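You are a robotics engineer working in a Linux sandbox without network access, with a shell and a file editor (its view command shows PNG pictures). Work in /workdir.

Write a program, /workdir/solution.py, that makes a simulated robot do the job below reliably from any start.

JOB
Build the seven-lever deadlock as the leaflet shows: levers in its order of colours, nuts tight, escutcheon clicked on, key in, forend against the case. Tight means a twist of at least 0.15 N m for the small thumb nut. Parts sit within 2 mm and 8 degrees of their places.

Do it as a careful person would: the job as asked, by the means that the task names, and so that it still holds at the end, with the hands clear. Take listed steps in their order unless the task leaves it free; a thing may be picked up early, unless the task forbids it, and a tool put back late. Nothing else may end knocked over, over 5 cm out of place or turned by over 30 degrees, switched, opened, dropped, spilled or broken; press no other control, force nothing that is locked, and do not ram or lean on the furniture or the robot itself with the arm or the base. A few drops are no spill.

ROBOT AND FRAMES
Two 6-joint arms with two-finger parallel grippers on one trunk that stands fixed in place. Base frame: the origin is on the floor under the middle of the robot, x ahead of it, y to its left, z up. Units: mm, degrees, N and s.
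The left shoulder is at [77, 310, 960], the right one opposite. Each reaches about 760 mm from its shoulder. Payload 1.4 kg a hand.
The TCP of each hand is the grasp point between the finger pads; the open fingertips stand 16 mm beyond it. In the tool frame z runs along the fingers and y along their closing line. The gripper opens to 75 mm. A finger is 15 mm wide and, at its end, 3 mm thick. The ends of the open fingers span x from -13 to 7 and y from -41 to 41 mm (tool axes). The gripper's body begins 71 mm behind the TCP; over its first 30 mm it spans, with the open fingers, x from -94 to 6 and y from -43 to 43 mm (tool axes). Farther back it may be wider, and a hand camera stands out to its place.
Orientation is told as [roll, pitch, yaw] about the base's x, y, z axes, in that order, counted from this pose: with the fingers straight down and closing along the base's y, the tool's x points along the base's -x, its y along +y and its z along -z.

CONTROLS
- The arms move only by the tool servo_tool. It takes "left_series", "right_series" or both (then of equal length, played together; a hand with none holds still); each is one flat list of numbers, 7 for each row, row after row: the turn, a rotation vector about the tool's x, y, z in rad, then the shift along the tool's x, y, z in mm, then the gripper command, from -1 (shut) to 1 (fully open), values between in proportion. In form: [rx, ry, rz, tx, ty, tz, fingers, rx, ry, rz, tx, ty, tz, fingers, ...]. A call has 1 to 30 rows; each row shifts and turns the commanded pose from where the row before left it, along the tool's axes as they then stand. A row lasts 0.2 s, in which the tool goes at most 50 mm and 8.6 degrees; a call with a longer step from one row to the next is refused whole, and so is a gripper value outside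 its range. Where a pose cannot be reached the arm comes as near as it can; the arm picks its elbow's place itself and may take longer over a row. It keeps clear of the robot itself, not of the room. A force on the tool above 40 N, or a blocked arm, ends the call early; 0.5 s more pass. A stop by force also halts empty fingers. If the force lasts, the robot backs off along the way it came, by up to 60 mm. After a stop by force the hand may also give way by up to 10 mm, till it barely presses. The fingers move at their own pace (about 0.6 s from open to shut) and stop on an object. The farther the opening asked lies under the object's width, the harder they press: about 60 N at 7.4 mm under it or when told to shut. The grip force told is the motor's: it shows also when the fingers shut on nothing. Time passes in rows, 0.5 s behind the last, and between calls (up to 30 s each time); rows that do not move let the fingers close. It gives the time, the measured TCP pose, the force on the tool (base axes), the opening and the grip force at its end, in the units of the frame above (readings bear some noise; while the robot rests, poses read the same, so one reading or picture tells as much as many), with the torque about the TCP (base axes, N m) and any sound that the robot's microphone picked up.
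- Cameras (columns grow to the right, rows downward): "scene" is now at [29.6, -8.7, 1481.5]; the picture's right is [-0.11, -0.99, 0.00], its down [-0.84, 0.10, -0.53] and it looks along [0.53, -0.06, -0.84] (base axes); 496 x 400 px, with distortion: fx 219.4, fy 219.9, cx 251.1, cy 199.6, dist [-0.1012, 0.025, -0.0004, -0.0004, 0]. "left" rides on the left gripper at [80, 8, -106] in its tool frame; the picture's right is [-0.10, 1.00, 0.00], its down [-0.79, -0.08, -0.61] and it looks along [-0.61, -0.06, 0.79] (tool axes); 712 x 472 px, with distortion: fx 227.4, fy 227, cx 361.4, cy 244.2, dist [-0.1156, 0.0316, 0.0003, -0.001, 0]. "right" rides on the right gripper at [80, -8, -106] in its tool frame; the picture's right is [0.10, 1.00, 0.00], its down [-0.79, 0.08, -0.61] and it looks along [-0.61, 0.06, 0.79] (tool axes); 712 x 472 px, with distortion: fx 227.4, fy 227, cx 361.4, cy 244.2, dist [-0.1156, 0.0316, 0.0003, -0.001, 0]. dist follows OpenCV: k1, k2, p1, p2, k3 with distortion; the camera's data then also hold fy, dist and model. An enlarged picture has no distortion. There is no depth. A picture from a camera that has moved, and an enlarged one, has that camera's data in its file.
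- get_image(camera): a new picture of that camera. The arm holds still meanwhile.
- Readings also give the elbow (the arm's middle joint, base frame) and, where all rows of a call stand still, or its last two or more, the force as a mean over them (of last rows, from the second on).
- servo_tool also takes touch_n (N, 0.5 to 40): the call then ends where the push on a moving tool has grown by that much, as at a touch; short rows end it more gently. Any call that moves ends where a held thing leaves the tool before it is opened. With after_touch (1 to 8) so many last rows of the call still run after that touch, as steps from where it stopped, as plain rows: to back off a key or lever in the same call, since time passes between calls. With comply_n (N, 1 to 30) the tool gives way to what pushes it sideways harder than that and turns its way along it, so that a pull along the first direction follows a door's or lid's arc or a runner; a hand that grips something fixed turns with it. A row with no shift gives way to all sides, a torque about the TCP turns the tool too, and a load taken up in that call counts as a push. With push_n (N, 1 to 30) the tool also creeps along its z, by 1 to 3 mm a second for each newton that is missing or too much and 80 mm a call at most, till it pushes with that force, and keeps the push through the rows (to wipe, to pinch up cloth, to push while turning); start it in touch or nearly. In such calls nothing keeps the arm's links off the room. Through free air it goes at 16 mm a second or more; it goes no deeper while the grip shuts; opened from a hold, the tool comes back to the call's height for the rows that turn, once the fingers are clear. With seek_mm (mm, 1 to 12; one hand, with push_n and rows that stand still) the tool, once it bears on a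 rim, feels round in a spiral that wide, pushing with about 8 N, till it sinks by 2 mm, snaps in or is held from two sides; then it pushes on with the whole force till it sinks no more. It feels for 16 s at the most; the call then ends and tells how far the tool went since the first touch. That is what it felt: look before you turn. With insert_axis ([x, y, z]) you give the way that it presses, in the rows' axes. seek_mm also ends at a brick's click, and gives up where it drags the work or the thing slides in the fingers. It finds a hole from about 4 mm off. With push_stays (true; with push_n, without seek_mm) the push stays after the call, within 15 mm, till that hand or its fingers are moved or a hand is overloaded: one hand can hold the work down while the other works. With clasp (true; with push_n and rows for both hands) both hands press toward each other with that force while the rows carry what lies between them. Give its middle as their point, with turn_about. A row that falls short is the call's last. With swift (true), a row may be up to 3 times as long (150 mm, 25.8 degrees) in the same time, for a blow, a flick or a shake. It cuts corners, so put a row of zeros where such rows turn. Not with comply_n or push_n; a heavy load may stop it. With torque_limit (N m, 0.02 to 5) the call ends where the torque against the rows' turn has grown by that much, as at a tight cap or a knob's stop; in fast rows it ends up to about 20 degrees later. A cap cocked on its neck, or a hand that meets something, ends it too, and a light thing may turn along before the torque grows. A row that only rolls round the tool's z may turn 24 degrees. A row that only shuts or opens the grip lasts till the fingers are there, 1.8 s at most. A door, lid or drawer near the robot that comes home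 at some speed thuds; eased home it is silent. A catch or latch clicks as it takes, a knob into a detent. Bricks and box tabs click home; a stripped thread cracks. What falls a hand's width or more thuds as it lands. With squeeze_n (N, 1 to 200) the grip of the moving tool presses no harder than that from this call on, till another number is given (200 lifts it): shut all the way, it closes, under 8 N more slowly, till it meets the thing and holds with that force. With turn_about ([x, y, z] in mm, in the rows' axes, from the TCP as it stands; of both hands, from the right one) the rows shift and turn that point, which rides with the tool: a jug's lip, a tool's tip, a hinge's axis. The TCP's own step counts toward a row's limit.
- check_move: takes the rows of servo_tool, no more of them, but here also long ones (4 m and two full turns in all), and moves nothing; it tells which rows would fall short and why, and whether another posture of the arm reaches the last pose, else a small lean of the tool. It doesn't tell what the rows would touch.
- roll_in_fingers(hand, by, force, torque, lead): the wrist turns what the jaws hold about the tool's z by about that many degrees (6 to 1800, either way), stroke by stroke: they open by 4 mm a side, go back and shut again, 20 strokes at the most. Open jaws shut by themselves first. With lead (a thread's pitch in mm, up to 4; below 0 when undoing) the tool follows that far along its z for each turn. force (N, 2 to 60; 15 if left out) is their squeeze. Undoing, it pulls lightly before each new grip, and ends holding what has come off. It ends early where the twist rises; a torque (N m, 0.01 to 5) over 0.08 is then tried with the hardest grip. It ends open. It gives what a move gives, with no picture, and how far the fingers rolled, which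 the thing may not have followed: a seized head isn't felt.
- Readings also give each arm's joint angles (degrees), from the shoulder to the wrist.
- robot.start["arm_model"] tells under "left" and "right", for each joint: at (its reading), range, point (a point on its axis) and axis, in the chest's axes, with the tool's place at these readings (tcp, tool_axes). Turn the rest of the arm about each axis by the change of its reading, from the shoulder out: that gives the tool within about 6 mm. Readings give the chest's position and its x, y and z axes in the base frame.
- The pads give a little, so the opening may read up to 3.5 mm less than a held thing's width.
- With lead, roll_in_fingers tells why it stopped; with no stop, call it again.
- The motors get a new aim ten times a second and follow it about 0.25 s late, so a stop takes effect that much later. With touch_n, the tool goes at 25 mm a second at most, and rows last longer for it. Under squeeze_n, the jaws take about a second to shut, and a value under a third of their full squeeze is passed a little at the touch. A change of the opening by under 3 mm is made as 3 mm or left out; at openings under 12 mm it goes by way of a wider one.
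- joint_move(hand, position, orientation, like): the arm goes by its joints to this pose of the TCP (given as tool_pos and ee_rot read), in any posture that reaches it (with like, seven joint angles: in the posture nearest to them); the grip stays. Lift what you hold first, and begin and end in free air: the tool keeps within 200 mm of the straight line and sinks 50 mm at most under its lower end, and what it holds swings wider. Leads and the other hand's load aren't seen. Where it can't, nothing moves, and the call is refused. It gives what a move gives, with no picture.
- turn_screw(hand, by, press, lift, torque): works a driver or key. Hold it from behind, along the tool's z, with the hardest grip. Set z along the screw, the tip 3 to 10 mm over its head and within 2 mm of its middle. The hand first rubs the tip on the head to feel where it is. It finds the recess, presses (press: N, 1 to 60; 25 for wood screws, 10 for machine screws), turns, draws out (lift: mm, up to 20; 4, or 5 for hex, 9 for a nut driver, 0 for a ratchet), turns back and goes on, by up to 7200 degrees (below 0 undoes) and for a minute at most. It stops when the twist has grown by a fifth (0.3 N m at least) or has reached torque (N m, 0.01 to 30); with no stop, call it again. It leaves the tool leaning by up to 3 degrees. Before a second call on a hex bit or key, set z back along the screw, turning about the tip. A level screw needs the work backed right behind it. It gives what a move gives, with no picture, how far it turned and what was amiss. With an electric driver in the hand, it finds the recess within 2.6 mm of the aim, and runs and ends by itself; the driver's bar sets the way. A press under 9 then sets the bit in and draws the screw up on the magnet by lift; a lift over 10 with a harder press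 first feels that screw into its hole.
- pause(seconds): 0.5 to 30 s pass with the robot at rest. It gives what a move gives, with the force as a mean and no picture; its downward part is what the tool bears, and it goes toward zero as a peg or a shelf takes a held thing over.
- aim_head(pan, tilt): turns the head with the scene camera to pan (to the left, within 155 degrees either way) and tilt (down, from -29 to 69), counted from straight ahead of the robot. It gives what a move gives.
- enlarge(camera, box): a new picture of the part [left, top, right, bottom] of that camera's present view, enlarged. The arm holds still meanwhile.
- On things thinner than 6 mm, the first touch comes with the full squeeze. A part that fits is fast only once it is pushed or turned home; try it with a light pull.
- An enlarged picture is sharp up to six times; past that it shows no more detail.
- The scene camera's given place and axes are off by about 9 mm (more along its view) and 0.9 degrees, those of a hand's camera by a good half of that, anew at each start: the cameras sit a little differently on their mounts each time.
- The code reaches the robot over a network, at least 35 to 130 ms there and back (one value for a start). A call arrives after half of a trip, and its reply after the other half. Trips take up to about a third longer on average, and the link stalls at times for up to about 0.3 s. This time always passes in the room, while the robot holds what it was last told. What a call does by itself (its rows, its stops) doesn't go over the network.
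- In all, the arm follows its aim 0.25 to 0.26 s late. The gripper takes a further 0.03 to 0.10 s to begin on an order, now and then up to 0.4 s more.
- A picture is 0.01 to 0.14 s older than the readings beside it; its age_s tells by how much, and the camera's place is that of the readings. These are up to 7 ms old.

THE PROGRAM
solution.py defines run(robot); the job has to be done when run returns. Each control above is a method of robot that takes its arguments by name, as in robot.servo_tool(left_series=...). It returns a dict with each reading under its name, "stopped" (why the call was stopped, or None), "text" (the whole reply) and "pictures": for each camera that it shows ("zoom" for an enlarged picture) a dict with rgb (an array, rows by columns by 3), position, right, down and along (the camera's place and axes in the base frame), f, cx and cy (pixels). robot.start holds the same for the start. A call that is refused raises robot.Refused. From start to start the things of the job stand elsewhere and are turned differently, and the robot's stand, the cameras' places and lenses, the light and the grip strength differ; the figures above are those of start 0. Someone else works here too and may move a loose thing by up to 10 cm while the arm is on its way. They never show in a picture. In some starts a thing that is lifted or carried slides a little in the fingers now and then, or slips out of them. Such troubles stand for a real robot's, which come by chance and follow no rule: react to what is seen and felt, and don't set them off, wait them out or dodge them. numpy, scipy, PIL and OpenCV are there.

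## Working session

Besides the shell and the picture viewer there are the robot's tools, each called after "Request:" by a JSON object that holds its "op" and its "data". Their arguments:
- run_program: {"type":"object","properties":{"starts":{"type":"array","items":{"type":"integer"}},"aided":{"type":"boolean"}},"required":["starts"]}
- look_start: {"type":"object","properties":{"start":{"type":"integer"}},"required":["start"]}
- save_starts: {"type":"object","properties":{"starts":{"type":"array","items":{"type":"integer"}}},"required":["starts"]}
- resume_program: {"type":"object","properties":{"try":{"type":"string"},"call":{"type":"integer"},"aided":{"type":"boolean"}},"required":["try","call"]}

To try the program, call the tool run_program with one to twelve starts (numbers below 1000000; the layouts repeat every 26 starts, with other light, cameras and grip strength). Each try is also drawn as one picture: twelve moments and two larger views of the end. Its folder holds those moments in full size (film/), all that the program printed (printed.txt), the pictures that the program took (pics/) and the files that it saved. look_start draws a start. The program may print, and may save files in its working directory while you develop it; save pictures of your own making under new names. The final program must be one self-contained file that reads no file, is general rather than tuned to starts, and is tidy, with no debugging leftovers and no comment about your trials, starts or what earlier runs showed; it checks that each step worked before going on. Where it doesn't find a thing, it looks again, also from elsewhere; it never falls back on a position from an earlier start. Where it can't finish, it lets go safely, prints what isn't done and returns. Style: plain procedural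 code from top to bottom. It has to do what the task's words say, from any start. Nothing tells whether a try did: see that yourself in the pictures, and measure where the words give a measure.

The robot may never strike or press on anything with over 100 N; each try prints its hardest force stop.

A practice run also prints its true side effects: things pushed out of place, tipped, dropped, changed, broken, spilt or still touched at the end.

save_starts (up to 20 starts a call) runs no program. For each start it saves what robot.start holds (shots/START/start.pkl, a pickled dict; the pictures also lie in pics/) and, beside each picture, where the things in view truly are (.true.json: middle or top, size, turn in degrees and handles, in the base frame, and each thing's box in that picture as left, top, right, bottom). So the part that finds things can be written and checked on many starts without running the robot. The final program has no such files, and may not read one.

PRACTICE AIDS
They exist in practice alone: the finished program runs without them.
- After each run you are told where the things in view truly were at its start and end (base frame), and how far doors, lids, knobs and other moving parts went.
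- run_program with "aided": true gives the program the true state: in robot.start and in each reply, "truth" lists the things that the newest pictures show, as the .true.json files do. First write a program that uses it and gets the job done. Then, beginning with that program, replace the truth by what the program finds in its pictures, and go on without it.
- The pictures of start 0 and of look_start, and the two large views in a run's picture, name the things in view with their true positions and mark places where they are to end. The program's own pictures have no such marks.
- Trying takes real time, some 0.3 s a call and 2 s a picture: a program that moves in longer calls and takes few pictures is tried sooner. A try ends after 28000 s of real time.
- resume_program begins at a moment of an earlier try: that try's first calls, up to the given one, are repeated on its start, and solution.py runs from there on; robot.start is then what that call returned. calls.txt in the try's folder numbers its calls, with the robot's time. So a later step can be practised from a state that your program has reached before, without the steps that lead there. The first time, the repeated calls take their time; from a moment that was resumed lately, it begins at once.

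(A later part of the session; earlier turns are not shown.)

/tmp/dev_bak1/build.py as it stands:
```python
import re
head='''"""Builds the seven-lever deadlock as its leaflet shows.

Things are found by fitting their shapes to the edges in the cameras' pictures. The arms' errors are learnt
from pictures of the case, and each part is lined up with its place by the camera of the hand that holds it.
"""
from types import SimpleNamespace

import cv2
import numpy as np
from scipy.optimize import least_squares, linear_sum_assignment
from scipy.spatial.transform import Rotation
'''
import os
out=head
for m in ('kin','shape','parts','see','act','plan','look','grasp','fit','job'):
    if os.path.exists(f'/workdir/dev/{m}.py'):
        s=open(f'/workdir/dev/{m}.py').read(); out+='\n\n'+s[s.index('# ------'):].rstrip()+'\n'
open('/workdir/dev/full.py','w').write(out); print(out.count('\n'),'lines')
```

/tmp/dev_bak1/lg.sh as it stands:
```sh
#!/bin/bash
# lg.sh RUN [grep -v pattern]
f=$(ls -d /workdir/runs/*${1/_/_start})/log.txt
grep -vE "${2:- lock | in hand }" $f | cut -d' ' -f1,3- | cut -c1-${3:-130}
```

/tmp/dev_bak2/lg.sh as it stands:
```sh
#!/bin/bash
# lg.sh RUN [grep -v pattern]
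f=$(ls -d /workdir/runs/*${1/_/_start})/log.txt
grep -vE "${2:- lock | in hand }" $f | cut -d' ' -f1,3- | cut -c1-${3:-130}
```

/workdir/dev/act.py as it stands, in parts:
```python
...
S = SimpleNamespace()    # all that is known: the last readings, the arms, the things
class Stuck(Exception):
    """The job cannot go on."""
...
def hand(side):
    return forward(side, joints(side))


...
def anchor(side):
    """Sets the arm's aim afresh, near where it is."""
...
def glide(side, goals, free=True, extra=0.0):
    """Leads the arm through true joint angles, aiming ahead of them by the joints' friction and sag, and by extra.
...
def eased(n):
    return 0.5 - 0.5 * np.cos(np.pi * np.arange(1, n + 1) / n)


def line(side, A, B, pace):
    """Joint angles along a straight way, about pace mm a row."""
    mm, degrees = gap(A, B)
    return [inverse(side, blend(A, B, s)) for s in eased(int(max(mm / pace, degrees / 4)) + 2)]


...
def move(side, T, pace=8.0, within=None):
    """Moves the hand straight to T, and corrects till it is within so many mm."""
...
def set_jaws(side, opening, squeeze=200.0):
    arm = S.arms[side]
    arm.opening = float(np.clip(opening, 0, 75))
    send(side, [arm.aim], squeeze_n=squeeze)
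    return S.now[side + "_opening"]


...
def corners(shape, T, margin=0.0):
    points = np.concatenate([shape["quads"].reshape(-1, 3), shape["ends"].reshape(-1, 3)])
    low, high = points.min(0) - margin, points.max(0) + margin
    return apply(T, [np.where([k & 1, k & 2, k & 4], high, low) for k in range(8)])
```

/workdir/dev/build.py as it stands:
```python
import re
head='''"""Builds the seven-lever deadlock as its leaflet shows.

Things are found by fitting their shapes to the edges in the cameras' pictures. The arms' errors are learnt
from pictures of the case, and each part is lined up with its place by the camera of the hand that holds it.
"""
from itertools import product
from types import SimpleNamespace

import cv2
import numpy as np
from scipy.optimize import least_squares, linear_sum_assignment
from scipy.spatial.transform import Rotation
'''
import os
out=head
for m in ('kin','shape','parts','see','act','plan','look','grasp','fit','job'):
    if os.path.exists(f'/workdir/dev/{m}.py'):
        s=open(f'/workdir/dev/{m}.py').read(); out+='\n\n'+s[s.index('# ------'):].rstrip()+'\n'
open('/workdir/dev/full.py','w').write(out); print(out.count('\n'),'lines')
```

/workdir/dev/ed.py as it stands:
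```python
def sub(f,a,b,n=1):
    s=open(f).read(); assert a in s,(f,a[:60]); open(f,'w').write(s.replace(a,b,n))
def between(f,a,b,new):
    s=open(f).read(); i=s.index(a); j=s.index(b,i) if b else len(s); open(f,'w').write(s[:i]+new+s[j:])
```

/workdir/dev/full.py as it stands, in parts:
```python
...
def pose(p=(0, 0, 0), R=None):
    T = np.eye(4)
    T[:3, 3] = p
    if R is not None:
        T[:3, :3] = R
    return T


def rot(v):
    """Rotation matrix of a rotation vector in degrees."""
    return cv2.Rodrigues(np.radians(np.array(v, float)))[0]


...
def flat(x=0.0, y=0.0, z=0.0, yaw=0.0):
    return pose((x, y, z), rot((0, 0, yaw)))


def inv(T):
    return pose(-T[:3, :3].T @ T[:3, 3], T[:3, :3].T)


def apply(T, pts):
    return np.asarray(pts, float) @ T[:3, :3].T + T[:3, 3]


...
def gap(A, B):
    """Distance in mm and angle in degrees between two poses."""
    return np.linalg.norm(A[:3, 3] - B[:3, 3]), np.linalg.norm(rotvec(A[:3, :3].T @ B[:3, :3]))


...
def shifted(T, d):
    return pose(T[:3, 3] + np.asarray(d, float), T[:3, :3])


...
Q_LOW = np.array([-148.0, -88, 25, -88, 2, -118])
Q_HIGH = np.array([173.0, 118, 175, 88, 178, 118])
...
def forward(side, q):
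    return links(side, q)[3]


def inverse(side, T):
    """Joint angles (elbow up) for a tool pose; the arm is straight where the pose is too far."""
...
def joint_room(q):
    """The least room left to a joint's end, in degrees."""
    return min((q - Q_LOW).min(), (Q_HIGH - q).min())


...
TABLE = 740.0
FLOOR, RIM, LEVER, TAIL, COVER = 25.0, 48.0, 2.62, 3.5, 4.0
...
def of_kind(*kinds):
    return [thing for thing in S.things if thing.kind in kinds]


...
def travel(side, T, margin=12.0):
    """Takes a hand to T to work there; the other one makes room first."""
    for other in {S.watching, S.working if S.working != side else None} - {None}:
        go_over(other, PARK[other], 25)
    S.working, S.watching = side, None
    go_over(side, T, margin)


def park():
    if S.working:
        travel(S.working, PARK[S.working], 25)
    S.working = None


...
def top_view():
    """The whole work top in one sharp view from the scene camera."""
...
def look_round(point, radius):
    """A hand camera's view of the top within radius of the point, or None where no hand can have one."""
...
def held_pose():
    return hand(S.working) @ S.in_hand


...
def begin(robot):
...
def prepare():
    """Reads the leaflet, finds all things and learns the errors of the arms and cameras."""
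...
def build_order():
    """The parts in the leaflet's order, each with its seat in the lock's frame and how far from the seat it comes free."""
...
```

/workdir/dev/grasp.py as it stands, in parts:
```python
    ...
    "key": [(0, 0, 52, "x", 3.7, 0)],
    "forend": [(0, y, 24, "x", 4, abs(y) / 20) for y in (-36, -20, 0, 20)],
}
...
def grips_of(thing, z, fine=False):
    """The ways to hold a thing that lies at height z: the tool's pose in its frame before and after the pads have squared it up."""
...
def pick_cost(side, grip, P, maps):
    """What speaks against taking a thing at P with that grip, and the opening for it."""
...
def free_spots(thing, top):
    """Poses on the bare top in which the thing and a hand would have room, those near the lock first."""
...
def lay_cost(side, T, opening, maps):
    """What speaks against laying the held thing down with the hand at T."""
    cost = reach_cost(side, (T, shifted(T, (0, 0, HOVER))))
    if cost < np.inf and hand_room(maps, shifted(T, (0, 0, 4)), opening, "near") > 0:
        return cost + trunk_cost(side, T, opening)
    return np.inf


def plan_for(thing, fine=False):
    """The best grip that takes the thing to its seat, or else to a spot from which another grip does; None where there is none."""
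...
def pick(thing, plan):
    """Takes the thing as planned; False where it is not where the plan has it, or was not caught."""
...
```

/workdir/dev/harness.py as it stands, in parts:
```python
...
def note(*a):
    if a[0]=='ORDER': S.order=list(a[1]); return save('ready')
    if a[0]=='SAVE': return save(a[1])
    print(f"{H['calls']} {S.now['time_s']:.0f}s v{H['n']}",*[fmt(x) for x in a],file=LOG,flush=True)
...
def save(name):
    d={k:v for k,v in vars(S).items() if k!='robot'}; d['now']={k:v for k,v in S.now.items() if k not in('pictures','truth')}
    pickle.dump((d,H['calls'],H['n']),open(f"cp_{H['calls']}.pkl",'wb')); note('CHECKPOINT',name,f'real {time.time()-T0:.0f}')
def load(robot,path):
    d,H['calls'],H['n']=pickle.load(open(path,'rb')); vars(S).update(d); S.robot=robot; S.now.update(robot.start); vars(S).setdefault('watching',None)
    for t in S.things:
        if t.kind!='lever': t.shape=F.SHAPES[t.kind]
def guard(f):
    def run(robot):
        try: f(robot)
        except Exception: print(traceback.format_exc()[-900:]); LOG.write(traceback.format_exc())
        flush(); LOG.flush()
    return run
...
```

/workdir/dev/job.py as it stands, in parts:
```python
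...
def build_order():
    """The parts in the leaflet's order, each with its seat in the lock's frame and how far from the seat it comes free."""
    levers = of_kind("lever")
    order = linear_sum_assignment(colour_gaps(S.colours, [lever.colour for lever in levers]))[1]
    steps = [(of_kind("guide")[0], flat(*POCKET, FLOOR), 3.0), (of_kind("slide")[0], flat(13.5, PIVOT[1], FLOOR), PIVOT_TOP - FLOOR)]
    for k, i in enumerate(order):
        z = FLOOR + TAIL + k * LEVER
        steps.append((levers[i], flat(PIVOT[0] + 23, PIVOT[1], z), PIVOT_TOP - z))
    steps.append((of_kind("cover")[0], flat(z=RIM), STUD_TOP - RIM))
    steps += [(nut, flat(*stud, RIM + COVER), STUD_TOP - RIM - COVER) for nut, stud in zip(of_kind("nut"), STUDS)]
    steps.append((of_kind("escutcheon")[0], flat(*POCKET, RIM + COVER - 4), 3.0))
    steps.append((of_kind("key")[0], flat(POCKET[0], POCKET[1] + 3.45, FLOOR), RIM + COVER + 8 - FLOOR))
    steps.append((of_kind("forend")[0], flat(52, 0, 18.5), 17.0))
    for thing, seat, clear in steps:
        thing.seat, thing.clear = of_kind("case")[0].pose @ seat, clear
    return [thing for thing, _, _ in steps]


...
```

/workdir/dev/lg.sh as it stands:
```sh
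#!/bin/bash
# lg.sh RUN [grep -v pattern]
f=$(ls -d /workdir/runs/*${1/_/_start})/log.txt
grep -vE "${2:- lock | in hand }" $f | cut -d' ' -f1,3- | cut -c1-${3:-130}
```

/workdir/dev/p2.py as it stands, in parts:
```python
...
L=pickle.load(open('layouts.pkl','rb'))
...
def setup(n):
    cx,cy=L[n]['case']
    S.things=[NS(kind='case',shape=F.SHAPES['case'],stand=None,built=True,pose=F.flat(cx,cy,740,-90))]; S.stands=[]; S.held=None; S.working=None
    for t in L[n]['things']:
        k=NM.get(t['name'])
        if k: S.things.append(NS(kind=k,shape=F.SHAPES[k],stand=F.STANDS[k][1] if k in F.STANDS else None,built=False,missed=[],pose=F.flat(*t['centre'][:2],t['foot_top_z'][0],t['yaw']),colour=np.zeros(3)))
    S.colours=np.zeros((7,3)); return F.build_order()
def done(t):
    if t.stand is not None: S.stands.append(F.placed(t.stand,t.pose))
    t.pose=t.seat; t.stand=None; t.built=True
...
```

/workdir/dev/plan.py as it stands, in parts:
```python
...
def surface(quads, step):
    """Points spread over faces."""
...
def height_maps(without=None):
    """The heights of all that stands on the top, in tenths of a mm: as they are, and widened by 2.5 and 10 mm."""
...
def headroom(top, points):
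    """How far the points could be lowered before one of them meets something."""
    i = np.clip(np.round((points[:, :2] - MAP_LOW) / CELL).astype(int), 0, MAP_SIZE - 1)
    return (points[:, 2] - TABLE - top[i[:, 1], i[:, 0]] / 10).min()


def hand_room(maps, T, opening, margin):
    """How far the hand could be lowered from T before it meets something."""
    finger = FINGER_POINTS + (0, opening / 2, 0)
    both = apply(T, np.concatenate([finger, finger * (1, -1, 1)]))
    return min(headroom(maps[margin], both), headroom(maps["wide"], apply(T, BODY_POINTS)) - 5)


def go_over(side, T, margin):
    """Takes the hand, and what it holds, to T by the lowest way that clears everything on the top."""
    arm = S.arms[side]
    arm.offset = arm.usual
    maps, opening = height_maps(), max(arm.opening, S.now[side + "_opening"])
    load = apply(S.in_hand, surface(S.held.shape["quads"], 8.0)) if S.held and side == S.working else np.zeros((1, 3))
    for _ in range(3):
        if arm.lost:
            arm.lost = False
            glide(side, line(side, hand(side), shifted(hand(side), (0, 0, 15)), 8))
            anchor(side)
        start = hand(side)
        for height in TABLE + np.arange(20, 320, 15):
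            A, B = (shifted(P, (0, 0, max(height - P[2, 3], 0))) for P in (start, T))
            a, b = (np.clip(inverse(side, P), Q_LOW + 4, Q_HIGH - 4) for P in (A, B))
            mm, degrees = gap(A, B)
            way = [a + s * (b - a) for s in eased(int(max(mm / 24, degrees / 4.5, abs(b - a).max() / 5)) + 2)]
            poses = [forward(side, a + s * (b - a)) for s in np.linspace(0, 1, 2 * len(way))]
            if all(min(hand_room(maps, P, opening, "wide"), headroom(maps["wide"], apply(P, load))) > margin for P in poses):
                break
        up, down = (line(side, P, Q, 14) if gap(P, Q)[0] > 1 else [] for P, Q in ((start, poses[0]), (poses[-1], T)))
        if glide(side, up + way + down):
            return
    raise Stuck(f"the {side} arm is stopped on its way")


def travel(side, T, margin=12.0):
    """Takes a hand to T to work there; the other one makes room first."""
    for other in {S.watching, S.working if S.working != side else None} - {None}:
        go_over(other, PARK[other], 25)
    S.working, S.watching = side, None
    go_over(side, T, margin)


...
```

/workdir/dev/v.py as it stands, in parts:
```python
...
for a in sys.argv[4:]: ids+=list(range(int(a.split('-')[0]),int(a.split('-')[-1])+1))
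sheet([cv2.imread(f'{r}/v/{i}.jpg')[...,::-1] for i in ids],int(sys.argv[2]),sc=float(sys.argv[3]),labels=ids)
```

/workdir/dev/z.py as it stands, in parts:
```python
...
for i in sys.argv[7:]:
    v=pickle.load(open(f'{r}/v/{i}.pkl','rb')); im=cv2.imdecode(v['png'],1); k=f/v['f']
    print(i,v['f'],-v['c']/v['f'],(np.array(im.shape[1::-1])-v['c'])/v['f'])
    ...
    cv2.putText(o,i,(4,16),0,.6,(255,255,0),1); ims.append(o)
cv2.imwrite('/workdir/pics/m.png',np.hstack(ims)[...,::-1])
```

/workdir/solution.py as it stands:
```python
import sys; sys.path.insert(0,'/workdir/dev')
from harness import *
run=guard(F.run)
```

```bash
cd /workdir/dev; python3 sm.py 34 3 6 14 | sed -E 's/! servo_tool stopped in row [0-9]+ \((l|r)[a-z]+ hand\): the held[^>]*/LEFT/' | cut -c1-330; for r in 34_37 34_17; do echo == $r; ./lg.sh $r ' lock |CHECK' 100 | sed -n '/plan forend/,$p' | grep -v "in hand forend 0.[0-9]* \[-*0.[0-3] -*0.[0-3] -*0.[0-3]|" | head -32; done
```

```text
== 034_start14
 87 v30 gui r L.92/.69 p2 =.95 .95 [.2 -.1 -.7|-.0 .2 .0]
107 v36 sli r L.82
109 v37 sli r L.80 p2 s3 =.83 .83 [.3 .1 .0|.4 -.0 -.2]
133 v43 lev l L.83 p2 s1 =.77 .77 [.0 .7 .5|-.0 -1.0 1.1]
153 v49 lev l L.71 <161 LEFT> <161 SLIPPED lever [451.2 132.1 826.5|-6.6 10.7 -139.3]>
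== 034_start3
 69 v24 gui l L.93/.75 p3 =.85 .85 [-.0 .2 -.3|-.3 -.4 -.3]
 94 v31 sli r STAGE L.68
111 v33 sli r L.84 <118 LEFT> <118 SLIPPED slide [302.6 -173.7 757.9|0.2 0.2 -1.2]> <122 found again slide 0.89 [296.3 -176.8 740.1|0.0 0.0 -0.4] [-6.1 -3.3 -17.7|-0.2 -0.2 0.8]>
122 v35 sli r L.84 p2 s2 =.77 .77 [.3 .4 -.1|.6 .2 .2]
142 v41 lev l STAGE L.85
157 v43 lev l L.79 p2 s2 =.73 .73 [.0 .0 .3|1.2 .1 .0]
182 v49 lev l STAGE L.79
185 v50 lev l STAGE L.89
199 v52 lev l L.75
202 v53 lev l L.77 p2 s2 =.78 .78 [-.1 .1 .6|1.1 -.6 1.1]
229 v59 lev l L.70 p4 s2 =.78 .78 [-.1 -.3 .2|.6 -.0 -.5]
257 v67 lev l L.71 p2 s1 =.77 .77 [.3 .0 .6|.7 .2 -.1]
280 v73 lev l STAGE L.61 <293 LEFT> <293 SLIPPED lever [212.0 42.1 892.0|-12.2 6.9 158.0]> <294 ! servo_tool None heard: thud>
== 034_start6
 52 v17 gui r L.91/.68 p2 =.88 .88 [-.1 -.1 -.0|.1 -.1 .1]
 71 v23 sli r L.77 p2 s3 =.84 .84 [.7 -.2 .5|-.0 .2 .3]
 93 v29 lev l STAGE L.76
106 v31 lev r L.76 p2 s2 =.75 .75 [-.1 .2 .2|.6 .3 -.3]
130 v37 lev l L.64 p2 s1 =.84 .84 [-.1 -.0 .3|1.1 .2 -.1]
153 v43 lev l L.62 p2 s1 =.64 .64 [.1 -.1 .2|.5 .3 -.4]
175 v49 lev l L.62 p2 s1 =.80 .80 [.2 -.2 .6|.6 -.0 .2]
197 v55 lev l L.51 <207 LEFT> <207 SLIPPED lever [447.0 88.0 835.2|0.8 1.1 172.6]> <212 found again lever 0.52 [453.8 105.2 758.2|0.0 0.0 152.9] [-5.2 -19.0 -76.7|-0.9 0.4 -19.6]>
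212 v58 lev l STAGE L.53
229 v60 lev r L.53 p2 s1 =.58 .58 [.3 .3 .3|.2 -.2 -.0]
254 v66 lev l L.62
257 v67 lev l L.71 <265 LEFT> <265 SLIPPED lever [570.1 233.7 819.7|-5.3 5.9 -175.4]> <269 found again lever 0.54 [561.7 254.4 759.3|-0.0 -0.0 -155.4] [3.2 -17.1 -62.0|4.5 2.6 20.2]>
269 v70 lev l STAGE L.74
286 v72 lev r L.72 p2 s1 =.84 .84 [.4 -.1 .2|.7 .3 .0]
311 v78 lev l L.63 p4 s1 =.72 .72 [.1 -.2 .3|.7 .2 .1]
338 v86 cov r L.74/.65 <350 LEFT> <350 SLIPPED cover [539.6 -58.4 814.3|-0.0 0.1 -90.4]>
== 34_37
720 v176 plan forend right [0.0 0.4 40.0|127.3 -127.3 -0.0] 0.00 0.73 22 None
723 v177 locate forend (0.79 0.79) [-1.0 -1.1 -0.1|-0.5 -0.2 -0.3]
725 v177 at grip [-0.1 0.0 0.3|-0.2 0.1 -0.0]
726 v177 gripped 3.50 4
728 v177 watch left 97 (0.23 [400.0 161.4 940.0|123.7 120.5 -10.8])
731 v179 in hand forend 0.76 [-0.0 2.2 1.8|-0.1 0.1 0.2]
734 v181 peck 0 3.85 [20.9 1.2 -0.8|0.2 -0.4 -0.1]
737 v183 peck 1 0.11 [17.1 -0.4 0.4|-0.5 -1.2 0.1]
740 v185 in hand forend 0.77 [0.1 -0.4 0.6|-0.3 -0.0 -0.0]
740 v185 peck 2 -0.11 [16.9 -0.8 1.3|0.2 -1.1 -0.2]
743 v187 in hand forend 0.79 [0.0 -0.1 0.4|-0.2 0.0 0.0]
743 v187 peck 3 -0.60 [16.4 0.6 0.8|-0.0 -0.8 0.1]
746 v189 peck 4 -0.22 [16.8 1.0 0.8|0.4 -0.9 0.0]
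749 v191 in hand forend 0.77 [-0.1 0.1 -0.5|-0.2 0.0 0.0]
749 v191 peck 5 1.78 [18.8 -1.3 0.5|-0.5 -1.1 -0.2]
752 v193 peck 6 2.86 [19.9 -0.9 -1.9|-0.0 -1.3 -0.0]
755 v195 peck 7 -0.62 [16.4 -0.5 0.9|0.2 -1.4 -0.1]
758 v197 peck 8 -0.63 [16.4 -0.3 0.9|0.1 -1.4 0.0]
761 v199 peck 9 -0.75 [16.2 -0.3 0.8|-0.2 -0.9 -0.1]
764 v201 peck 10 2.77 [19.8 0.1 -1.2|-0.1 -1.5 0.3]
767 v203 peck 11 3.36 [20.4 -0.1 -2.6|-0.1 -2.1 0.1]
770 v205 peck 12 3.05 [20.0 1.1 -1.8|0.1 -2.0 0.1]
773 v207 peck 13 2.89 [19.9 0.1 -0.5|0.1 -2.3 0.0]
779 v211 in hand forend 0.76 [-0.0 -0.4 0.2|0.1 0.0 0.0]
779 v211 peck 0 3.83 [20.8 -0.6 1.0|0.2 -0.0 -0.2]
782 v213 peck 1 -0.40 [16.6 0.7 0.9|-0.2 -0.7 -0.1]
785 v215 peck 2 -0.89 [16.1 -1.5 0.9|-0.3 -0.4 -0.1]
788 v217 peck 3 -0.69 [16.3 -0.5 0.9|0.3 -0.9 -0.1]
791 v219 in hand forend 0.77 [0.0 -0.5 0.4|-0.1 -0.0 0.0]
791 v219 peck 4 2.72 [19.7 -0.7 -1.8|-0.2 -1.2 0.1]
794 v221 in hand forend 0.77 [-0.1 0.3 -0.5|0.1 0.0 0.0]
794 v221 peck 5 2.52 [19.5 0.1 -0.5|0.3 -1.1 -0.4]
== 34_17
630 v160 plan forend right [-0.0 -4.8 40.3|-109.8 109.8 30.4] 2.74 0.80 22 None
633 v161 locate forend (0.86 0.86) [2.2 0.5 -1.0|-0.5 -0.2 -0.5]
635 v161 at grip [-0.3 -0.5 -0.3|-0.2 -0.2 0.1]
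636 v161 gripped 3.50 4
638 v161 watch left 136 (0.23 [460.0 143.8 940.0|119.2 124.6 -10.4])
641 v163 in hand forend 0.71 [0.2 3.3 5.8|-0.7 -0.1 -0.1]
644 v165 peck 0 2.84 [19.8 -1.0 -0.4|-0.1 -0.3 0.3]
647 v167 peck 1 2.50 [19.5 -0.1 0.1|0.3 -1.5 -0.5]
650 v169 peck 2 2.37 [19.4 -1.4 -0.3|-0.2 -1.7 -0.7]
653 v171 peck 3 -0.22 [16.8 -0.2 0.7|-0.0 -1.6 -0.5]
656 v173 peck 4 -0.38 [16.6 -0.6 0.6|-0.0 -1.3 -0.6]
659 v175 peck 5 -0.45 [16.6 -0.2 0.6|0.1 -1.4 -0.3]
662 v177 peck 6 -0.56 [16.4 -0.4 0.4|-0.1 -1.3 -0.7]
665 v179 peck 7 -0.66 [16.3 -0.4 0.4|-0.3 -1.4 -0.3]
668 v181 peck 8 -0.19 [16.8 -0.4 0.4|-0.2 -1.5 -0.3]
671 v183 peck 9 -0.27 [16.7 -0.2 0.4|0.3 -1.5 -0.2]
674 v185 peck 10 -0.76 [16.2 -0.3 0.5|-0.1 -1.5 -0.2]
677 v187 peck 11 -0.70 [16.3 -0.3 0.4|-0.0 -1.4 -0.2]
680 v189 peck 12 -0.76 [16.2 -0.4 0.5|-0.4 -1.4 -0.0]
683 v191 peck 13 -0.75 [16.3 -0.1 0.5|0.5 -1.4 -0.3]
689 v195 peck 0 5.58 [22.6 0.9 0.7|0.1 -0.2 0.1]
692 v197 peck 1 -0.70 [16.3 -1.1 0.2|-0.2 -0.9 -0.4]
695 v199 peck 2 -1.06 [15.9 -0.5 0.4|0.2 -1.0 -0.3]
698 v201 peck 3 2.44 [19.4 0.4 -0.4|0.1 -1.8 -0.8]
701 v203 peck 4 1.63 [18.6 -0.2 -0.1|-0.0 -1.2 -0.5]
704 v205 peck 5 1.78 [18.8 -2.3 -1.1|-0.5 -1.4 -0.4]
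707 v207 peck 6 1.82 [18.8 -0.9 -0.4|0.2 -1.7 -0.6]
710 v209 peck 7 2.69 [19.7 3.1 0.2|0.6 -2.1 -1.0]
713 v211 peck 8 3.01 [20.0 2.1 -0.6|0.2 -2.3 -1.2]
716 v213 peck 9 -0.60 [16.4 -2.7 0.1|-0.4 -1.7 -1.1]
719 v215 peck 10 -0.56 [16.4 -1.3 0.2|-0.2 -1.7 -0.7]
722 v217 peck 11 -0.84 [16.2 -0.5 0.7|-0.2 -1.5 -0.3]
```

```bash
cd /workdir/dev; cat > z2.py <<'E'
import sys,pickle,glob,cv2,numpy as np
# z2.py size scale RUN_START:id:u:v ...   raw crop above, overlay below
n,k=int(sys.argv[1]),float(sys.argv[2]); cols=[]
for a in sys.argv[3:]:
    r,i,*uv=a.split(':'); r=glob.glob(f"/workdir/runs/*{r.replace('_','_start')}")[0]
    v=pickle.load(open(f'{r}/v/{i}.pkl','rb')); raw=(255*(cv2.imdecode(v['png'],1)/255.)**.7).astype(np.uint8)[...,::-1]; ov=cv2.imread(f'{r}/v/{i}.jpg')
    if not uv: p=v['fits'][-1][1]@(0,0,12,1); uv=p[:2]/p[2]*v['f']+v['c']
    u,w=map(float,uv); M=np.array([[k,0,k*(n/2-u)],[0,k,k*(n/2-w)]])
    c=np.vstack([cv2.warpAffine(im,M,(int(n*k),)*2,flags=cv2.INTER_CUBIC) for im in (raw,ov)]); cv2.putText(c,a,(4,16),0,.6,(0,255,255),1); cols.append(c)
cv2.imwrite('/workdir/pics/m.png',np.hstack(cols))
E
python3 z2.py 240 1.9 34_37:194 34_37:195 34_37:206 34_17:177
```

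```text
(no output)
```

View /workdir/pics/m.png

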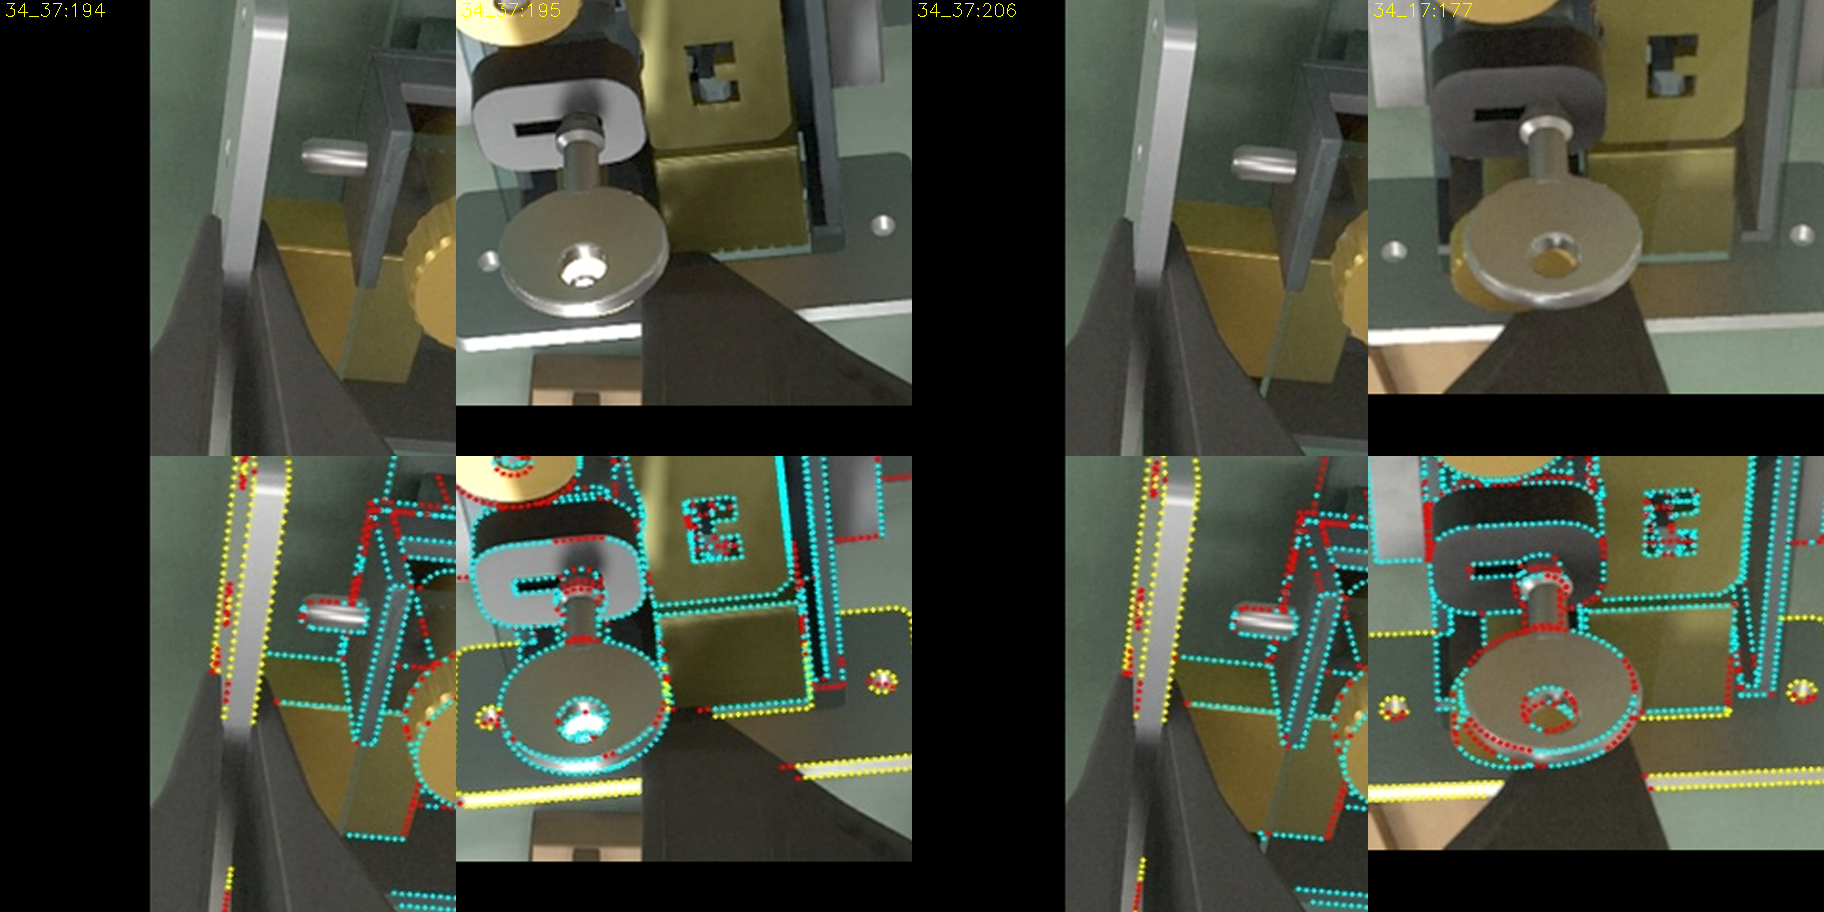

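```bash
cd /workdir/dev; python3 sm.py 34 7 19 | grep -E "^==| esc | key " | sed -E 's/<([0-9]+) watch[^>]*>/W/g' | cut -c1-420; ./lg.sh 34_7 ' lock |CHECK' 100 | sed -n '/plan escu/,$p' | grep -v "in hand escutcheon 0.[0-9]* \[-*0.[0-3] -*0.[0-3] -*0.[0-3]|" | head -30;  python3 sm.py 34 28 36 13 4 15 17 37 | grep -E " esc | key | for " | sed -E 's/<([0-9]+) watch[^>]*>/W/g; s/<[0-9]+ push[^>]*>/P/g; s/<[^>]*snap>/snap/g; s/\|[^]]*\]/]/g' | cut -c1-150
```

```text
== 034_start19
577 v141 esc r L.78/.66 <588 ! servo_tool stopped in row 7 (right hand): the held thing left the tool; the commanded pose> <588 SLIPPED escutcheon [573.7 -243.4 824.6|-0.4 1.2 116.8]> <593 found again escutcheon 0.64 [552.0 -205.8 740.2|-0.0 -0.0 -115.8] [44.6 1.4 -83.8|-1.3 0.3 127.3>
593 v144 esc r L.58/.60
596 v145 esc r STAGE L.66
608 v147 esc r L.57 W p2 =.61 .61 [-1.1 -.5 .1|.2 -.6 -.1] <633 push right [511.8 -1.6 822.7|0.2 156.0 -0.0]> =.61 .61 [-1.3 -.3 .2|.0 -.6 -.0] <647 push right [511.8 -1.6 822.7|0.2 156.0 -0.0]> =.59 .59 [-1.5 -.2 .3|-.2 -.6 -.0] <660 push right [511.8 -1.6 822.8|0.2 156.0 -0.0]> =.60 .60 [-1.5 -.1 .4|-.2 -.7 -.2]
673 v162 key r L.84/.77 W p7 s2 =.60 .60 [.3 -.2 -.1|-.3 .2 .1]
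== 034_start7
528 v129 esc r L.72/.56 W p42
685 v221 esc r L.75 W p42
838 v313 esc r L.76 W p42
528 v129 plan escutcheon right [-0.4 0.0 22.5|180.0 -0.0 0.0] 1.00 0.00 44.60 None
533 v130 locate escutcheon (0.72 0.56) [1.0 0.9 -1.6|-0.1 -0.0 2.6]
537 v130 at grip [-1.0 0.2 -0.2|-0.1 0.0 0.3]
538 v130 gripped 26.20 26.60
540 v131 in hand escutcheon 0.83 [-0.2 0.1 -0.5|0.2 0.2 -0.0]
542 v131 watch left 48 (0.32 [340.0 286.0 880.0|107.8 118.0 -23.9])
548 v135 peck 0 1.24 [-1.2 -2.2 4.2|0.1 0.5 0.3]
551 v137 peck 1 -1.36 [0.1 0.7 1.6|0.4 0.1 0.0]
554 v139 peck 2 1.22 [0.8 -0.8 4.2|-0.2 0.2 0.3]
557 v141 peck 3 1.07 [-1.4 1.3 4.1|0.0 0.5 -0.2]
560 v143 peck 4 1.07 [1.4 -1.3 4.1|0.0 0.1 -0.2]
563 v145 peck 5 0.98 [-0.7 1.4 4.0|-0.1 0.4 0.2]
566 v147 peck 6 1.07 [-0.1 -0.4 4.1|-0.0 0.2 -0.1]
569 v149 peck 7 0.99 [-0.0 0.7 4.0|0.1 0.2 -0.1]
572 v151 peck 8 1.14 [-0.6 -0.3 4.1|-0.1 0.2 0.0]
575 v153 peck 9 1.17 [-0.7 0.8 4.2|0.0 0.5 -0.2]
578 v155 peck 10 1.09 [1.2 0.4 4.1|0.1 0.4 0.1]
581 v157 peck 11 1.25 [-2.8 -0.7 4.2|0.2 0.4 0.1]
584 v159 peck 12 1.29 [-1.3 0.4 4.3|0.1 1.0 0.1]
587 v161 peck 13 1.45 [-1.7 0.2 4.4|0.1 0.5 -0.3]
593 v165 peck 0 1.36 [0.9 0.6 4.4|-0.0 0.2 -0.2]
596 v167 peck 1 -0.79 [0.1 0.2 2.2|0.3 0.1 0.0]
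599 v169 peck 2 1.55 [-0.3 -0.1 4.6|0.0 0.1 0.1]
602 v171 peck 3 1.34 [-0.4 -0.3 4.3|-0.1 0.1 -0.0]
605 v173 peck 4 1.42 [-0.9 0.4 4.4|0.2 0.5 -0.0]
608 v175 peck 5 -0.93 [-0.0 0.5 2.1|0.3 0.3 -0.1]
611 v177 peck 6 -0.95 [0.4 0.6 2.1|0.0 -0.1 -0.1]
614 v179 peck 7 -0.97 [0.0 0.0 2.0|0.4 0.2 -0.1]
617 v181 peck 8 1.54 [-1.8 -0.2 4.5|0.5 0.5 0.4]
620 v183 peck 9 1.51 [-1.4 -1.4 4.5|0.4 0.4 -0.3]
569 v136 esc r L.60/.65
574 v137 esc r L.76 W p7 =.67 .67 [-.7 .1 .8] P snap =.67 .67 [.2 .1 -.2]
625 v158 key r L.78/.71 W p2 s4 =.56 .56 [.2 -.0 -.0]
651 v166 for r L.85/.85 W p2 s1 P =.78 .78 [.2 -.4 -.0]
551 v127 esc r L.72/.59 W p4 s1 =.70 .70 [-.7 .5 1.1] P snap =.69 .69 [-.3 .2 .2]
596 v142 key r L.76/.68 W p2 s3 =.56 .56 [.4 -.2 .2]
620 v150 for r L.76/.75 W p2 s1 P =.82 .82 [.5 -.4 -.0]
544 v129 esc r L.75/.60 W p8 =.74 .74 [.0 .4 1.3] P snap =.73 .73 [.3 .4 .3]
599 v152 key r L.81/.73 W p2 s4 =.58 .58 [.6 -.4 .4]
630 v160 for r L.86/.86 W p56
550 v132 esc r L.53/.70
552 v133 esc r L.77 W p6 s1 =.70 .70 [-.7 .2 1.1] P snap =.71 .71 [-.4 -.0 .7]
603 v152 key r L.74/.66 W p2 s3 =.50 .50 [.1 -.4 -.0]
627 v160 for r L.80/.80 W p2 s1 P =.77 .77 [.3 -.2 .1]
652 v166 esc r L.72/.58
654 v167 esc r L.75 <662 ! servo_tool stopped in row 6 (right hand): the held thing left the tool; the commanded pose> <662 SLIPPED escutcheon [528.0 
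666 v169 esc r L.76/.62 W p4 =.79 .79 [.1 .6 1.2] P snap =.80 .80 [.1 .2 .2]
707 v184 key r L.81/.71 W p2 s4 =.52 .52 [-.3 -.2 .2]
734 v192 for r L.82/.82 W p2 s2 P =.91 .91 [.6 -.0 -.4]
642 v147 esc r L.70/.54 W p6 =.69 .69 [-.4 .2 1.4] P snap =.71 .71 [-.3 .2 .8]
692 v166 key r L.80/.73 W p3 s4 =.62 .62 [.1 -.1 .5]
720 v176 for r L.79/.79 W p56
519 v126 esc r L.62/.77
522 v127 esc r L.74 W p5 =.67 .67 [.2 .7 1.1] P snap =.71 .71 [.4 .2 .4]
565 v144 key r L.83/.75 W p2 s4 =.54 .54 [.3 .0 -.3]
591 v152 for r L.95/.95 W p2 s1 P =.83 .83 [.4 -.3 -.1]
```

```bash
cd /workdir/dev; cat > e.py <<'E'
from ed import *
sub('grasp.py','for y in (-36, -20, 0, 20)]','for y in (-36, -28, -20, -13, 34)]')
sub('job.py','RIM + COVER - 4), 3.0)','RIM + COVER - 4), 4.1)')
sub('job.py','flat(52, 0, 18.5)','flat(52, 0, 18.1)')
between('plan.py','def go_over','def travel','''def way_over(side, start, T, margin):
    """Joint angles from start to T that clear everything on the top by the margin; a held part is kept as low as that allows."""
    maps, opening = height_maps(), max(S.arms[side].opening, S.now[side + "_opening"])
    laden = S.held is not None and side == S.working
    load = apply(S.in_hand, surface(S.held.shape["quads"], 8.0)) if laden else np.zeros((1, 3))
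    for height in TABLE + np.arange(20, 320, 15):
        A, B = (shifted(P, (0, 0, max(height - P[2, 3], 0))) for P in (start, T))
        a, b = (np.clip(inverse(side, P), Q_LOW + 4, Q_HIGH - 4) for P in (A, B))
        mm, degrees = gap(A, B)
        shares = np.r_[0, eased(2 * int(max(mm / (18 if laden else 24), degrees / 4.5, abs(b - a).max() / 5)) + 4)]
        poses = np.array([forward(side, a + s * (b - a)) for s in shares])
        room = np.array([min(hand_room(maps, P, opening, "wide"), headroom(maps["wide"], apply(P, load))) - margin for P in poses])
        if room.min() > 0:
            break
    if laden:
        room[[0, -1]] = np.minimum(room[[0, -1]], ((A - start)[2, 3], (B - T)[2, 3]))
        apart = np.linalg.norm(poses[:, None, :2, 3] - poses[:, :2, 3], axis=2)
        poses[:, 2, 3] -= (room.clip(0) + 0.8 * (apart - 15).clip(0)).min(1)
    up, down = (line(side, P, Q, 14) if gap(P, Q)[0] > 1 else [] for P, Q in ((start, poses[0]), (poses[-1], T)))
    return up + [inverse(side, P) for P in poses[2::2]] + down


def go_over(side, T, margin):
    """Takes the hand, and what it holds, over everything to T."""
    arm = S.arms[side]
    arm.offset = arm.usual
    for _ in range(3):
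        if arm.lost:
            arm.lost = False
            glide(side, line(side, hand(side), shifted(hand(side), (0, 0, 15)), 8))
            anchor(side)
        if glide(side, way_over(side, hand(side), T, margin)):
            return
    raise Stuck(f"the {side} arm is stopped on its way")


''')
E
python3 e.py; python3 build.py; cat > t2.py <<'E'
from p2 import *
S.watching=None
for n in range(20):
    O=setup(n)
    for t in O[:-1]: done(t)
    p=F.plan_for(O[-1]); print(n, p and (p.side[0],p.grip.pose[1:3,3],round(p.here+p.there,1)),end='; ')
print(); print(L[0]['things'][0]); print([t for t in L[0]['things'] if 'rest' in t['name']])
E
python3 t2.py | sed 's/np.float64//g;s/array//g'
```

```text
1980 lines
0 ('r', ([-41.8,  39.8]), (7.8)); 1 ('r', ([-12.6,  40. ]), (1.3)); 2 ('r', ([-12.6,  40. ]), (1.5)); 3 ('r', ([-12.6,  40. ]), (1.3)); 4 ('r', ([-14.3,  40.6]), (1.7)); 5 ('r', ([-40.8,  40.3]), (4.4)); 6 ('r', ([-39.7,  40.7]), (3.2)); 7 ('r', ([-22.5,  40.8]), (2.4)); 8 ('r', ([-40.8,  40.3]), (4.4)); 9 ('r', ([-14.3,  40.6]), (1.8)); 10 ('r', ([-23.7,  40.7]), (2.9)); 11 ('r', ([-12.6,  40. ]), (1.4)); 12 ('r', ([-41.8,  39.8]), (6.7)); 13 ('r', ([-42.8,  39.1]), (10.6)); 14 ('r', ([-15.5,  40.8]), (2.1)); 15 ('r', ([-42.8,  39.1]), (9.9)); 16 ('r', ([-14.3,  40.6]), (1.8)); 17 ('r', ([-39.7,  40.7]), (4.1)); 18 ('r', ([-40.8,  40.3]), (4.4)); 19 ('r', ([-42.8,  39.1]), (10.5)); 
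{'name': 'deadlock slide', 'centre': [428.0, -296.0, 751.0], 'size': [107.0, 26.0, 23.0], 'yaw': 108.0, 'tilt': 0, 'foot_top_z': [740.0, 763.0], 'box': [-26, 266, 36, 292]}
[{'name': 'long lever rest', 'centre': [418.0, 284.0, 749.0], 'size': [236.0, 58.0, 18.0], 'yaw': -72.0, 'tilt': 0, 'foot_top_z': [740.0, 758.0], 'box': [214, 195, 334, 270]}]
```

```bash
cd /workdir/dev; sed -i 's/(-36, -28, -20, -13, 34)/(-36, -28, -20, 34)/' grasp.py; python3 build.py; cat > x1.py <<'E'
import sys; sys.path.insert(0,'/workdir/dev')
from harness import *
NM={'deadlock slide':'slide','key guide':'guide','keyhole escutcheon':'escutcheon','deadlock lever':'lever','small thumb nut':'nut','deadlock cover':'cover','deadlock key':'key','deadlock forend':'forend'}
def grab(t,lean=0):
    for _ in range(4):
        maps=(F.height_maps(),F.height_maps(t)); opts=[]
        for side in F.SIGN:
            for g in F.grips_of(t,t.pose[2,3]):
                c,o=F.pick_cost(side,g,t.pose,maps)
                if c<np.inf: opts.append((c+(g.cost if not lean else 30*g.pose[2,0]),F.SimpleNamespace(side=side,grip=g,opening=o)))
        if not opts: return None
        p=min(opts,key=lambda o:o[0])[1]
        if F.pick(t,p): return p.side
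def drop(t,how,rng):
    side=grab(t,how=='flip')
    if not side: return None
    if how=='stand': P=t.pose@F.flat(*rng.uniform(-28,28,2),22,rng.uniform(-70,70))
    elif how=='lock': P=F.of_kind('case')[0].pose@F.flat(rng.uniform(-45,10),rng.uniform(-25,25),78,rng.uniform(-30,30))
    else:
        maps=F.height_maps(); P=F.shifted(min(F.free_spots(t,maps['tight']),key=lambda P:F.lay_cost(side,P@F.inv(S.in_hand),S.width+12,maps)+rng.uniform(0,3)),(0,0,18))
    T=P@F.inv(S.in_hand); F.travel(side,T)
    if how in('flip','tip'):
        for a in range(-115 if how=='flip' else -70,0,5):
            U=T@F.pose(R=F.rot((0,a,0))); U=F.shifted(U,(0,0,max(0,15-F.hand_room(maps,U,75,'wide'),755-F.corners(t.shape,U@S.in_hand)[:,2].min())))
            if F.joint_room(F.inverse(side,U))>5: break
        note('tilt',a,U); F.move(side,F.shifted(T,(0,0,U[2,3]-T[2,3]+20))); F.move(side,F.shifted(U,(0,0,20))); F.move(side,U)
    t.pose=F.held_pose(); S.held=None; F.set_jaws(side,75); return side
def job(robot):
    F.begin(robot); F.prepare(); S.order=F.build_order(); rng=np.random.default_rng(int(S.now['left_tool_pos'][0]*10))
    lv=F.of_kind('lever'); o=F.of_kind
    for t,how in [(o('cover')[0],'stand'),(o('slide')[0],'tip'),(o('guide')[0],'tip'),(o('nut')[0],'flip'),(o('nut')[1],'low'),(o('escutcheon')[0],'flip'),(o('key')[0],'low'),(o('forend')[0],'tip'),
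                  (lv[0],'flip'),(lv[1],'lock'),(lv[2],'stand'),(lv[3],'lock'),(lv[4],'stand')]:
        try:
            if not drop(t,how,rng): continue
        except F.Slipped: t.pose=F.held_pose(); S.held=None; how='slip'
        last=t.pose.copy(); v=F.look_round(last[:3,3],70)
        tr=[x for x in S.now.get('truth') or [] if NM.get(x['name'])==t.kind]
        others=[u.pose[:2,3] for u in F.of_kind(t.kind) if u is not t]
        tr=[x for x in tr if all(np.linalg.norm(p-x['centre'][:2])>7 for p in others)]
        note('DROP',t,[i for i,u in enumerate(S.things) if u is t][0],how,last,json.dumps([(x['centre'],x['yaw'],x['tilt']) for x in tr])); save('drop')
        if tr: t.pose=F.flat(*tr[0]['centre'][:2],tr[0]['foot_top_z'][0] if t.kind!='lever' else tr[0]['foot_top_z'][1],tr[0]['yaw'])
    F.park(); F.top_view(); save('end')
run=guard(job)
E
cp x1.py ../solution.py
```

```text
1980 lines
```

Request:
{"op": "run_program", "data": {"starts": [4,15], "aided": true}}

```text
start 4: the program ran to its end; ended at 529 s after 203 calls; force stops 0; side effects: lev lever0 is still touched; picture: runs/035_start4/film.png
truly, at the start (base frame, mm): deadlock slide middle [294.0, 26.0, 751.0], turned 102.0 degrees; key guide middle [452.0, -313.0, 751.0], turned 174.0 degrees; deadlock lever middle [365.0, 241.0, 759.0], turned 179.0 degrees; deadlock lever middle [513.0, 305.0, 759.0], turned -177.0 degrees; deadlock lever middle [371.0, 357.0, 759.0], turned 178.0 degrees; deadlock lever middle [526.0, 190.0, 759.0], turned -172.0 degrees; deadlock lever middle [362.0, 183.0, 759.0], turned 174.0 degrees; deadlock lever middle [368.0, 299.0, 759.0], turned 178.0 degrees; deadlock lever middle [520.0, 247.0, 759.0], turned -172.0 degrees;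 deadlock cover middle [344.0, -174.0, 760.0], turned -121.0 degrees; deadlock key middle [538.0, -81.0, 781.0], turned -104.0 degrees; deadlock forend middle [547.0, -292.0, 763.0], turned -98.0 degrees; small thumb nut middle [262.0, -148.0, 745.0], turned -124.0 degrees; small thumb nut middle [476.0, -383.0, 745.0], turned -64.0 degrees; keyhole escutcheon middle [373.0, -308.0, 746.0], turned -67.0 degrees; cover rest middle [344.0, -174.0, 749.0], turned -121.0 degrees
truly, at the end (base frame, mm): deadlock slide middle [230.0, -80.0, 750.0], turned 69.0 degrees; key guide middle [462.0, -184.0, 749.0], turned -5.0 degrees; deadlock lever middle [331.0, 118.0, 747.0], turned 35.0 degrees; deadlock lever middle [513.0, 305.0, 759.0], turned -177.0 degrees; deadlock lever middle [371.0, 357.0, 759.0], turned 178.0 degrees; deadlock lever middle [526.0, 190.0, 759.0], turned -172.0 degrees; deadlock lever middle [362.0, 183.0, 759.0], turned 174.0 degrees; deadlock lever middle [368.0, 299.0, 759.0], turned 178.0 degrees; deadlock lever middle [520.0, 247.0, 759.0], turned -172.0 degrees; deadlock cover middle [351.0, -172.0, 760.0], turned -58.0 degrees; deadlock key middle [296.0, -9.0, 752.0], turned -75.0 degrees; deadlock forend middle [455.0, -137.0, 749.0], turned -4.0 degrees; small thumb nut middle [443.0, -93.0, 745.0], turned 115.0 degrees; small thumb nut middle [309.0, 167.0, 750.0], turned 170.0 degrees; keyhole escutcheon middle [414.0, -129.0, 746.0], turned -151.0 degrees; long lever rest middle [367.0, 270.0, 749.0], turned -93.0 degrees
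Traceback (most recent call last):
  File "/workdir/dev/harness.py", line 67, in run
    try: f(robot)
         ~^^^^^^^
  File "solution.py", line 34, in job
    if not drop(t,how,rng): continue
           ~~~~^^^^^^^^^^^
  File "solution.py", line 21, in drop
    T=P@F.inv(S.in_hand); F.travel(side,T)
                          ~~~~~~~~^^^^^^^^
  File "/workdir/dev/full.py", line 855, in travel
    go_over(side, T, margin)
    ~~~~~~~^^^^^^^^^^^^^^^^^
  File "/workdir/dev/full.py", line 847, in go_over
    raise Stuck(f"the {side} arm is stopped on its way")
full.Stuck: the right arm is stopped on its way

start 15: the program ran to its end; ended at 528 s after 201 calls; force stops 1, the hardest at 40 N; side effects: lev lever0 is still touched; picture: runs/035_start15/film.png
truly, at the start (base frame, mm): deadlock slide middle [495.0, 160.0, 751.0], turned 1.0 degrees; key guide middle [328.0, -59.0, 751.0], turned 154.0 degrees; deadlock lever middle [353.0, 240.0, 759.0], turned -164.0 degrees; deadlock lever middle [500.0, 346.0, 759.0], turned 166.0 degrees; deadlock lever middle [324.0, 353.0, 759.0], turned -165.0 degrees; deadlock lever middle [478.0, 232.0, 759.0], turned 171.0 degrees; deadlock lever middle [367.0, 184.0, 759.0], turned -169.0 degrees; deadlock lever middle [339.0, 297.0, 759.0], turned -165.0 degrees; deadlock lever middle [489.0, 289.0, 759.0], turned 171.0 degrees; deadlock cover middle [412.0, -126.0, 760.0], turned -88.0 degrees; deadlock key middle [572.0, -113.0, 781.0], turned -58.0 degrees; deadlock forend middle [704.0, -266.0, 763.0], turned -52.0 degrees; small thumb nut middle [283.0, -138.0, 745.0], turned -82.0 degrees; small thumb nut middle [468.0, -317.0, 745.0], turned 39.0 degrees; keyhole escutcheon middle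 [490.0, -141.0, 746.0], turned 120.0 degrees; latch plate middle [385.0, -611.0, 760.0], turned 3.0 degrees
truly, at the end (base frame, mm): deadlock slide middle [194.0, 68.0, 56.0], turned 138.0 degrees; key guide middle [266.0, -74.0, 748.0], turned -41.0 degrees; deadlock lever middle [387.0, 84.0, 747.0], turned -25.0 degrees; deadlock lever middle [500.0, 346.0, 759.0], turned 166.0 degrees; deadlock lever middle [325.0, 353.0, 759.0], turned -164.0 degrees; deadlock lever middle [478.0, 232.0, 759.0], turned 171.0 degrees; deadlock lever middle [368.0, 185.0, 759.0], turned -168.0 degrees; deadlock lever middle [339.0, 297.0, 759.0], turned -164.0 degrees; deadlock lever middle [489.0, 289.0, 759.0], turned 171.0 degrees; deadlock cover middle [366.0, -115.0, 751.0], turned -89.0 degrees; deadlock key middle [314.0, 12.0, 743.0], turned 8.0 degrees; deadlock forend middle [425.0, -234.0, 742.0], turned -171.0 degrees; small thumb nut middle [373.0, 30.0, 745.0], turned -108.0 degrees; small thumb nut middle [476.0, 163.0, 745.0], turned 28.0 degrees; keyhole escutcheon middle [442.0, -22.0, 746.0], turned 112.0 degrees; long lever rest middle [347.0, 269.0, 749.0], turned -75.0 degrees
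Traceback (most recent call last):
  File "/workdir/dev/harness.py", line 67, in run
    try: f(robot)
         ~^^^^^^^
  File "solution.py", line 34, in job
    if not drop(t,how,rng): continue
           ~~~~^^^^^^^^^^^
  File "solution.py", line 21, in drop
    T=P@F.inv(S.in_hand); F.travel(side,T)
                          ~~~~~~~~^^^^^^^^
  File "/workdir/dev/full.py", line 855, in travel
    go_over(side, T, margin)
    ~~~~~~~^^^^^^^^^^^^^^^^^
  File "/workdir/dev/full.py", line 847, in go_over
    raise Stuck(f"the {side} arm is stopped on its way")
full.Stuck: the right arm is stopped on its way
```

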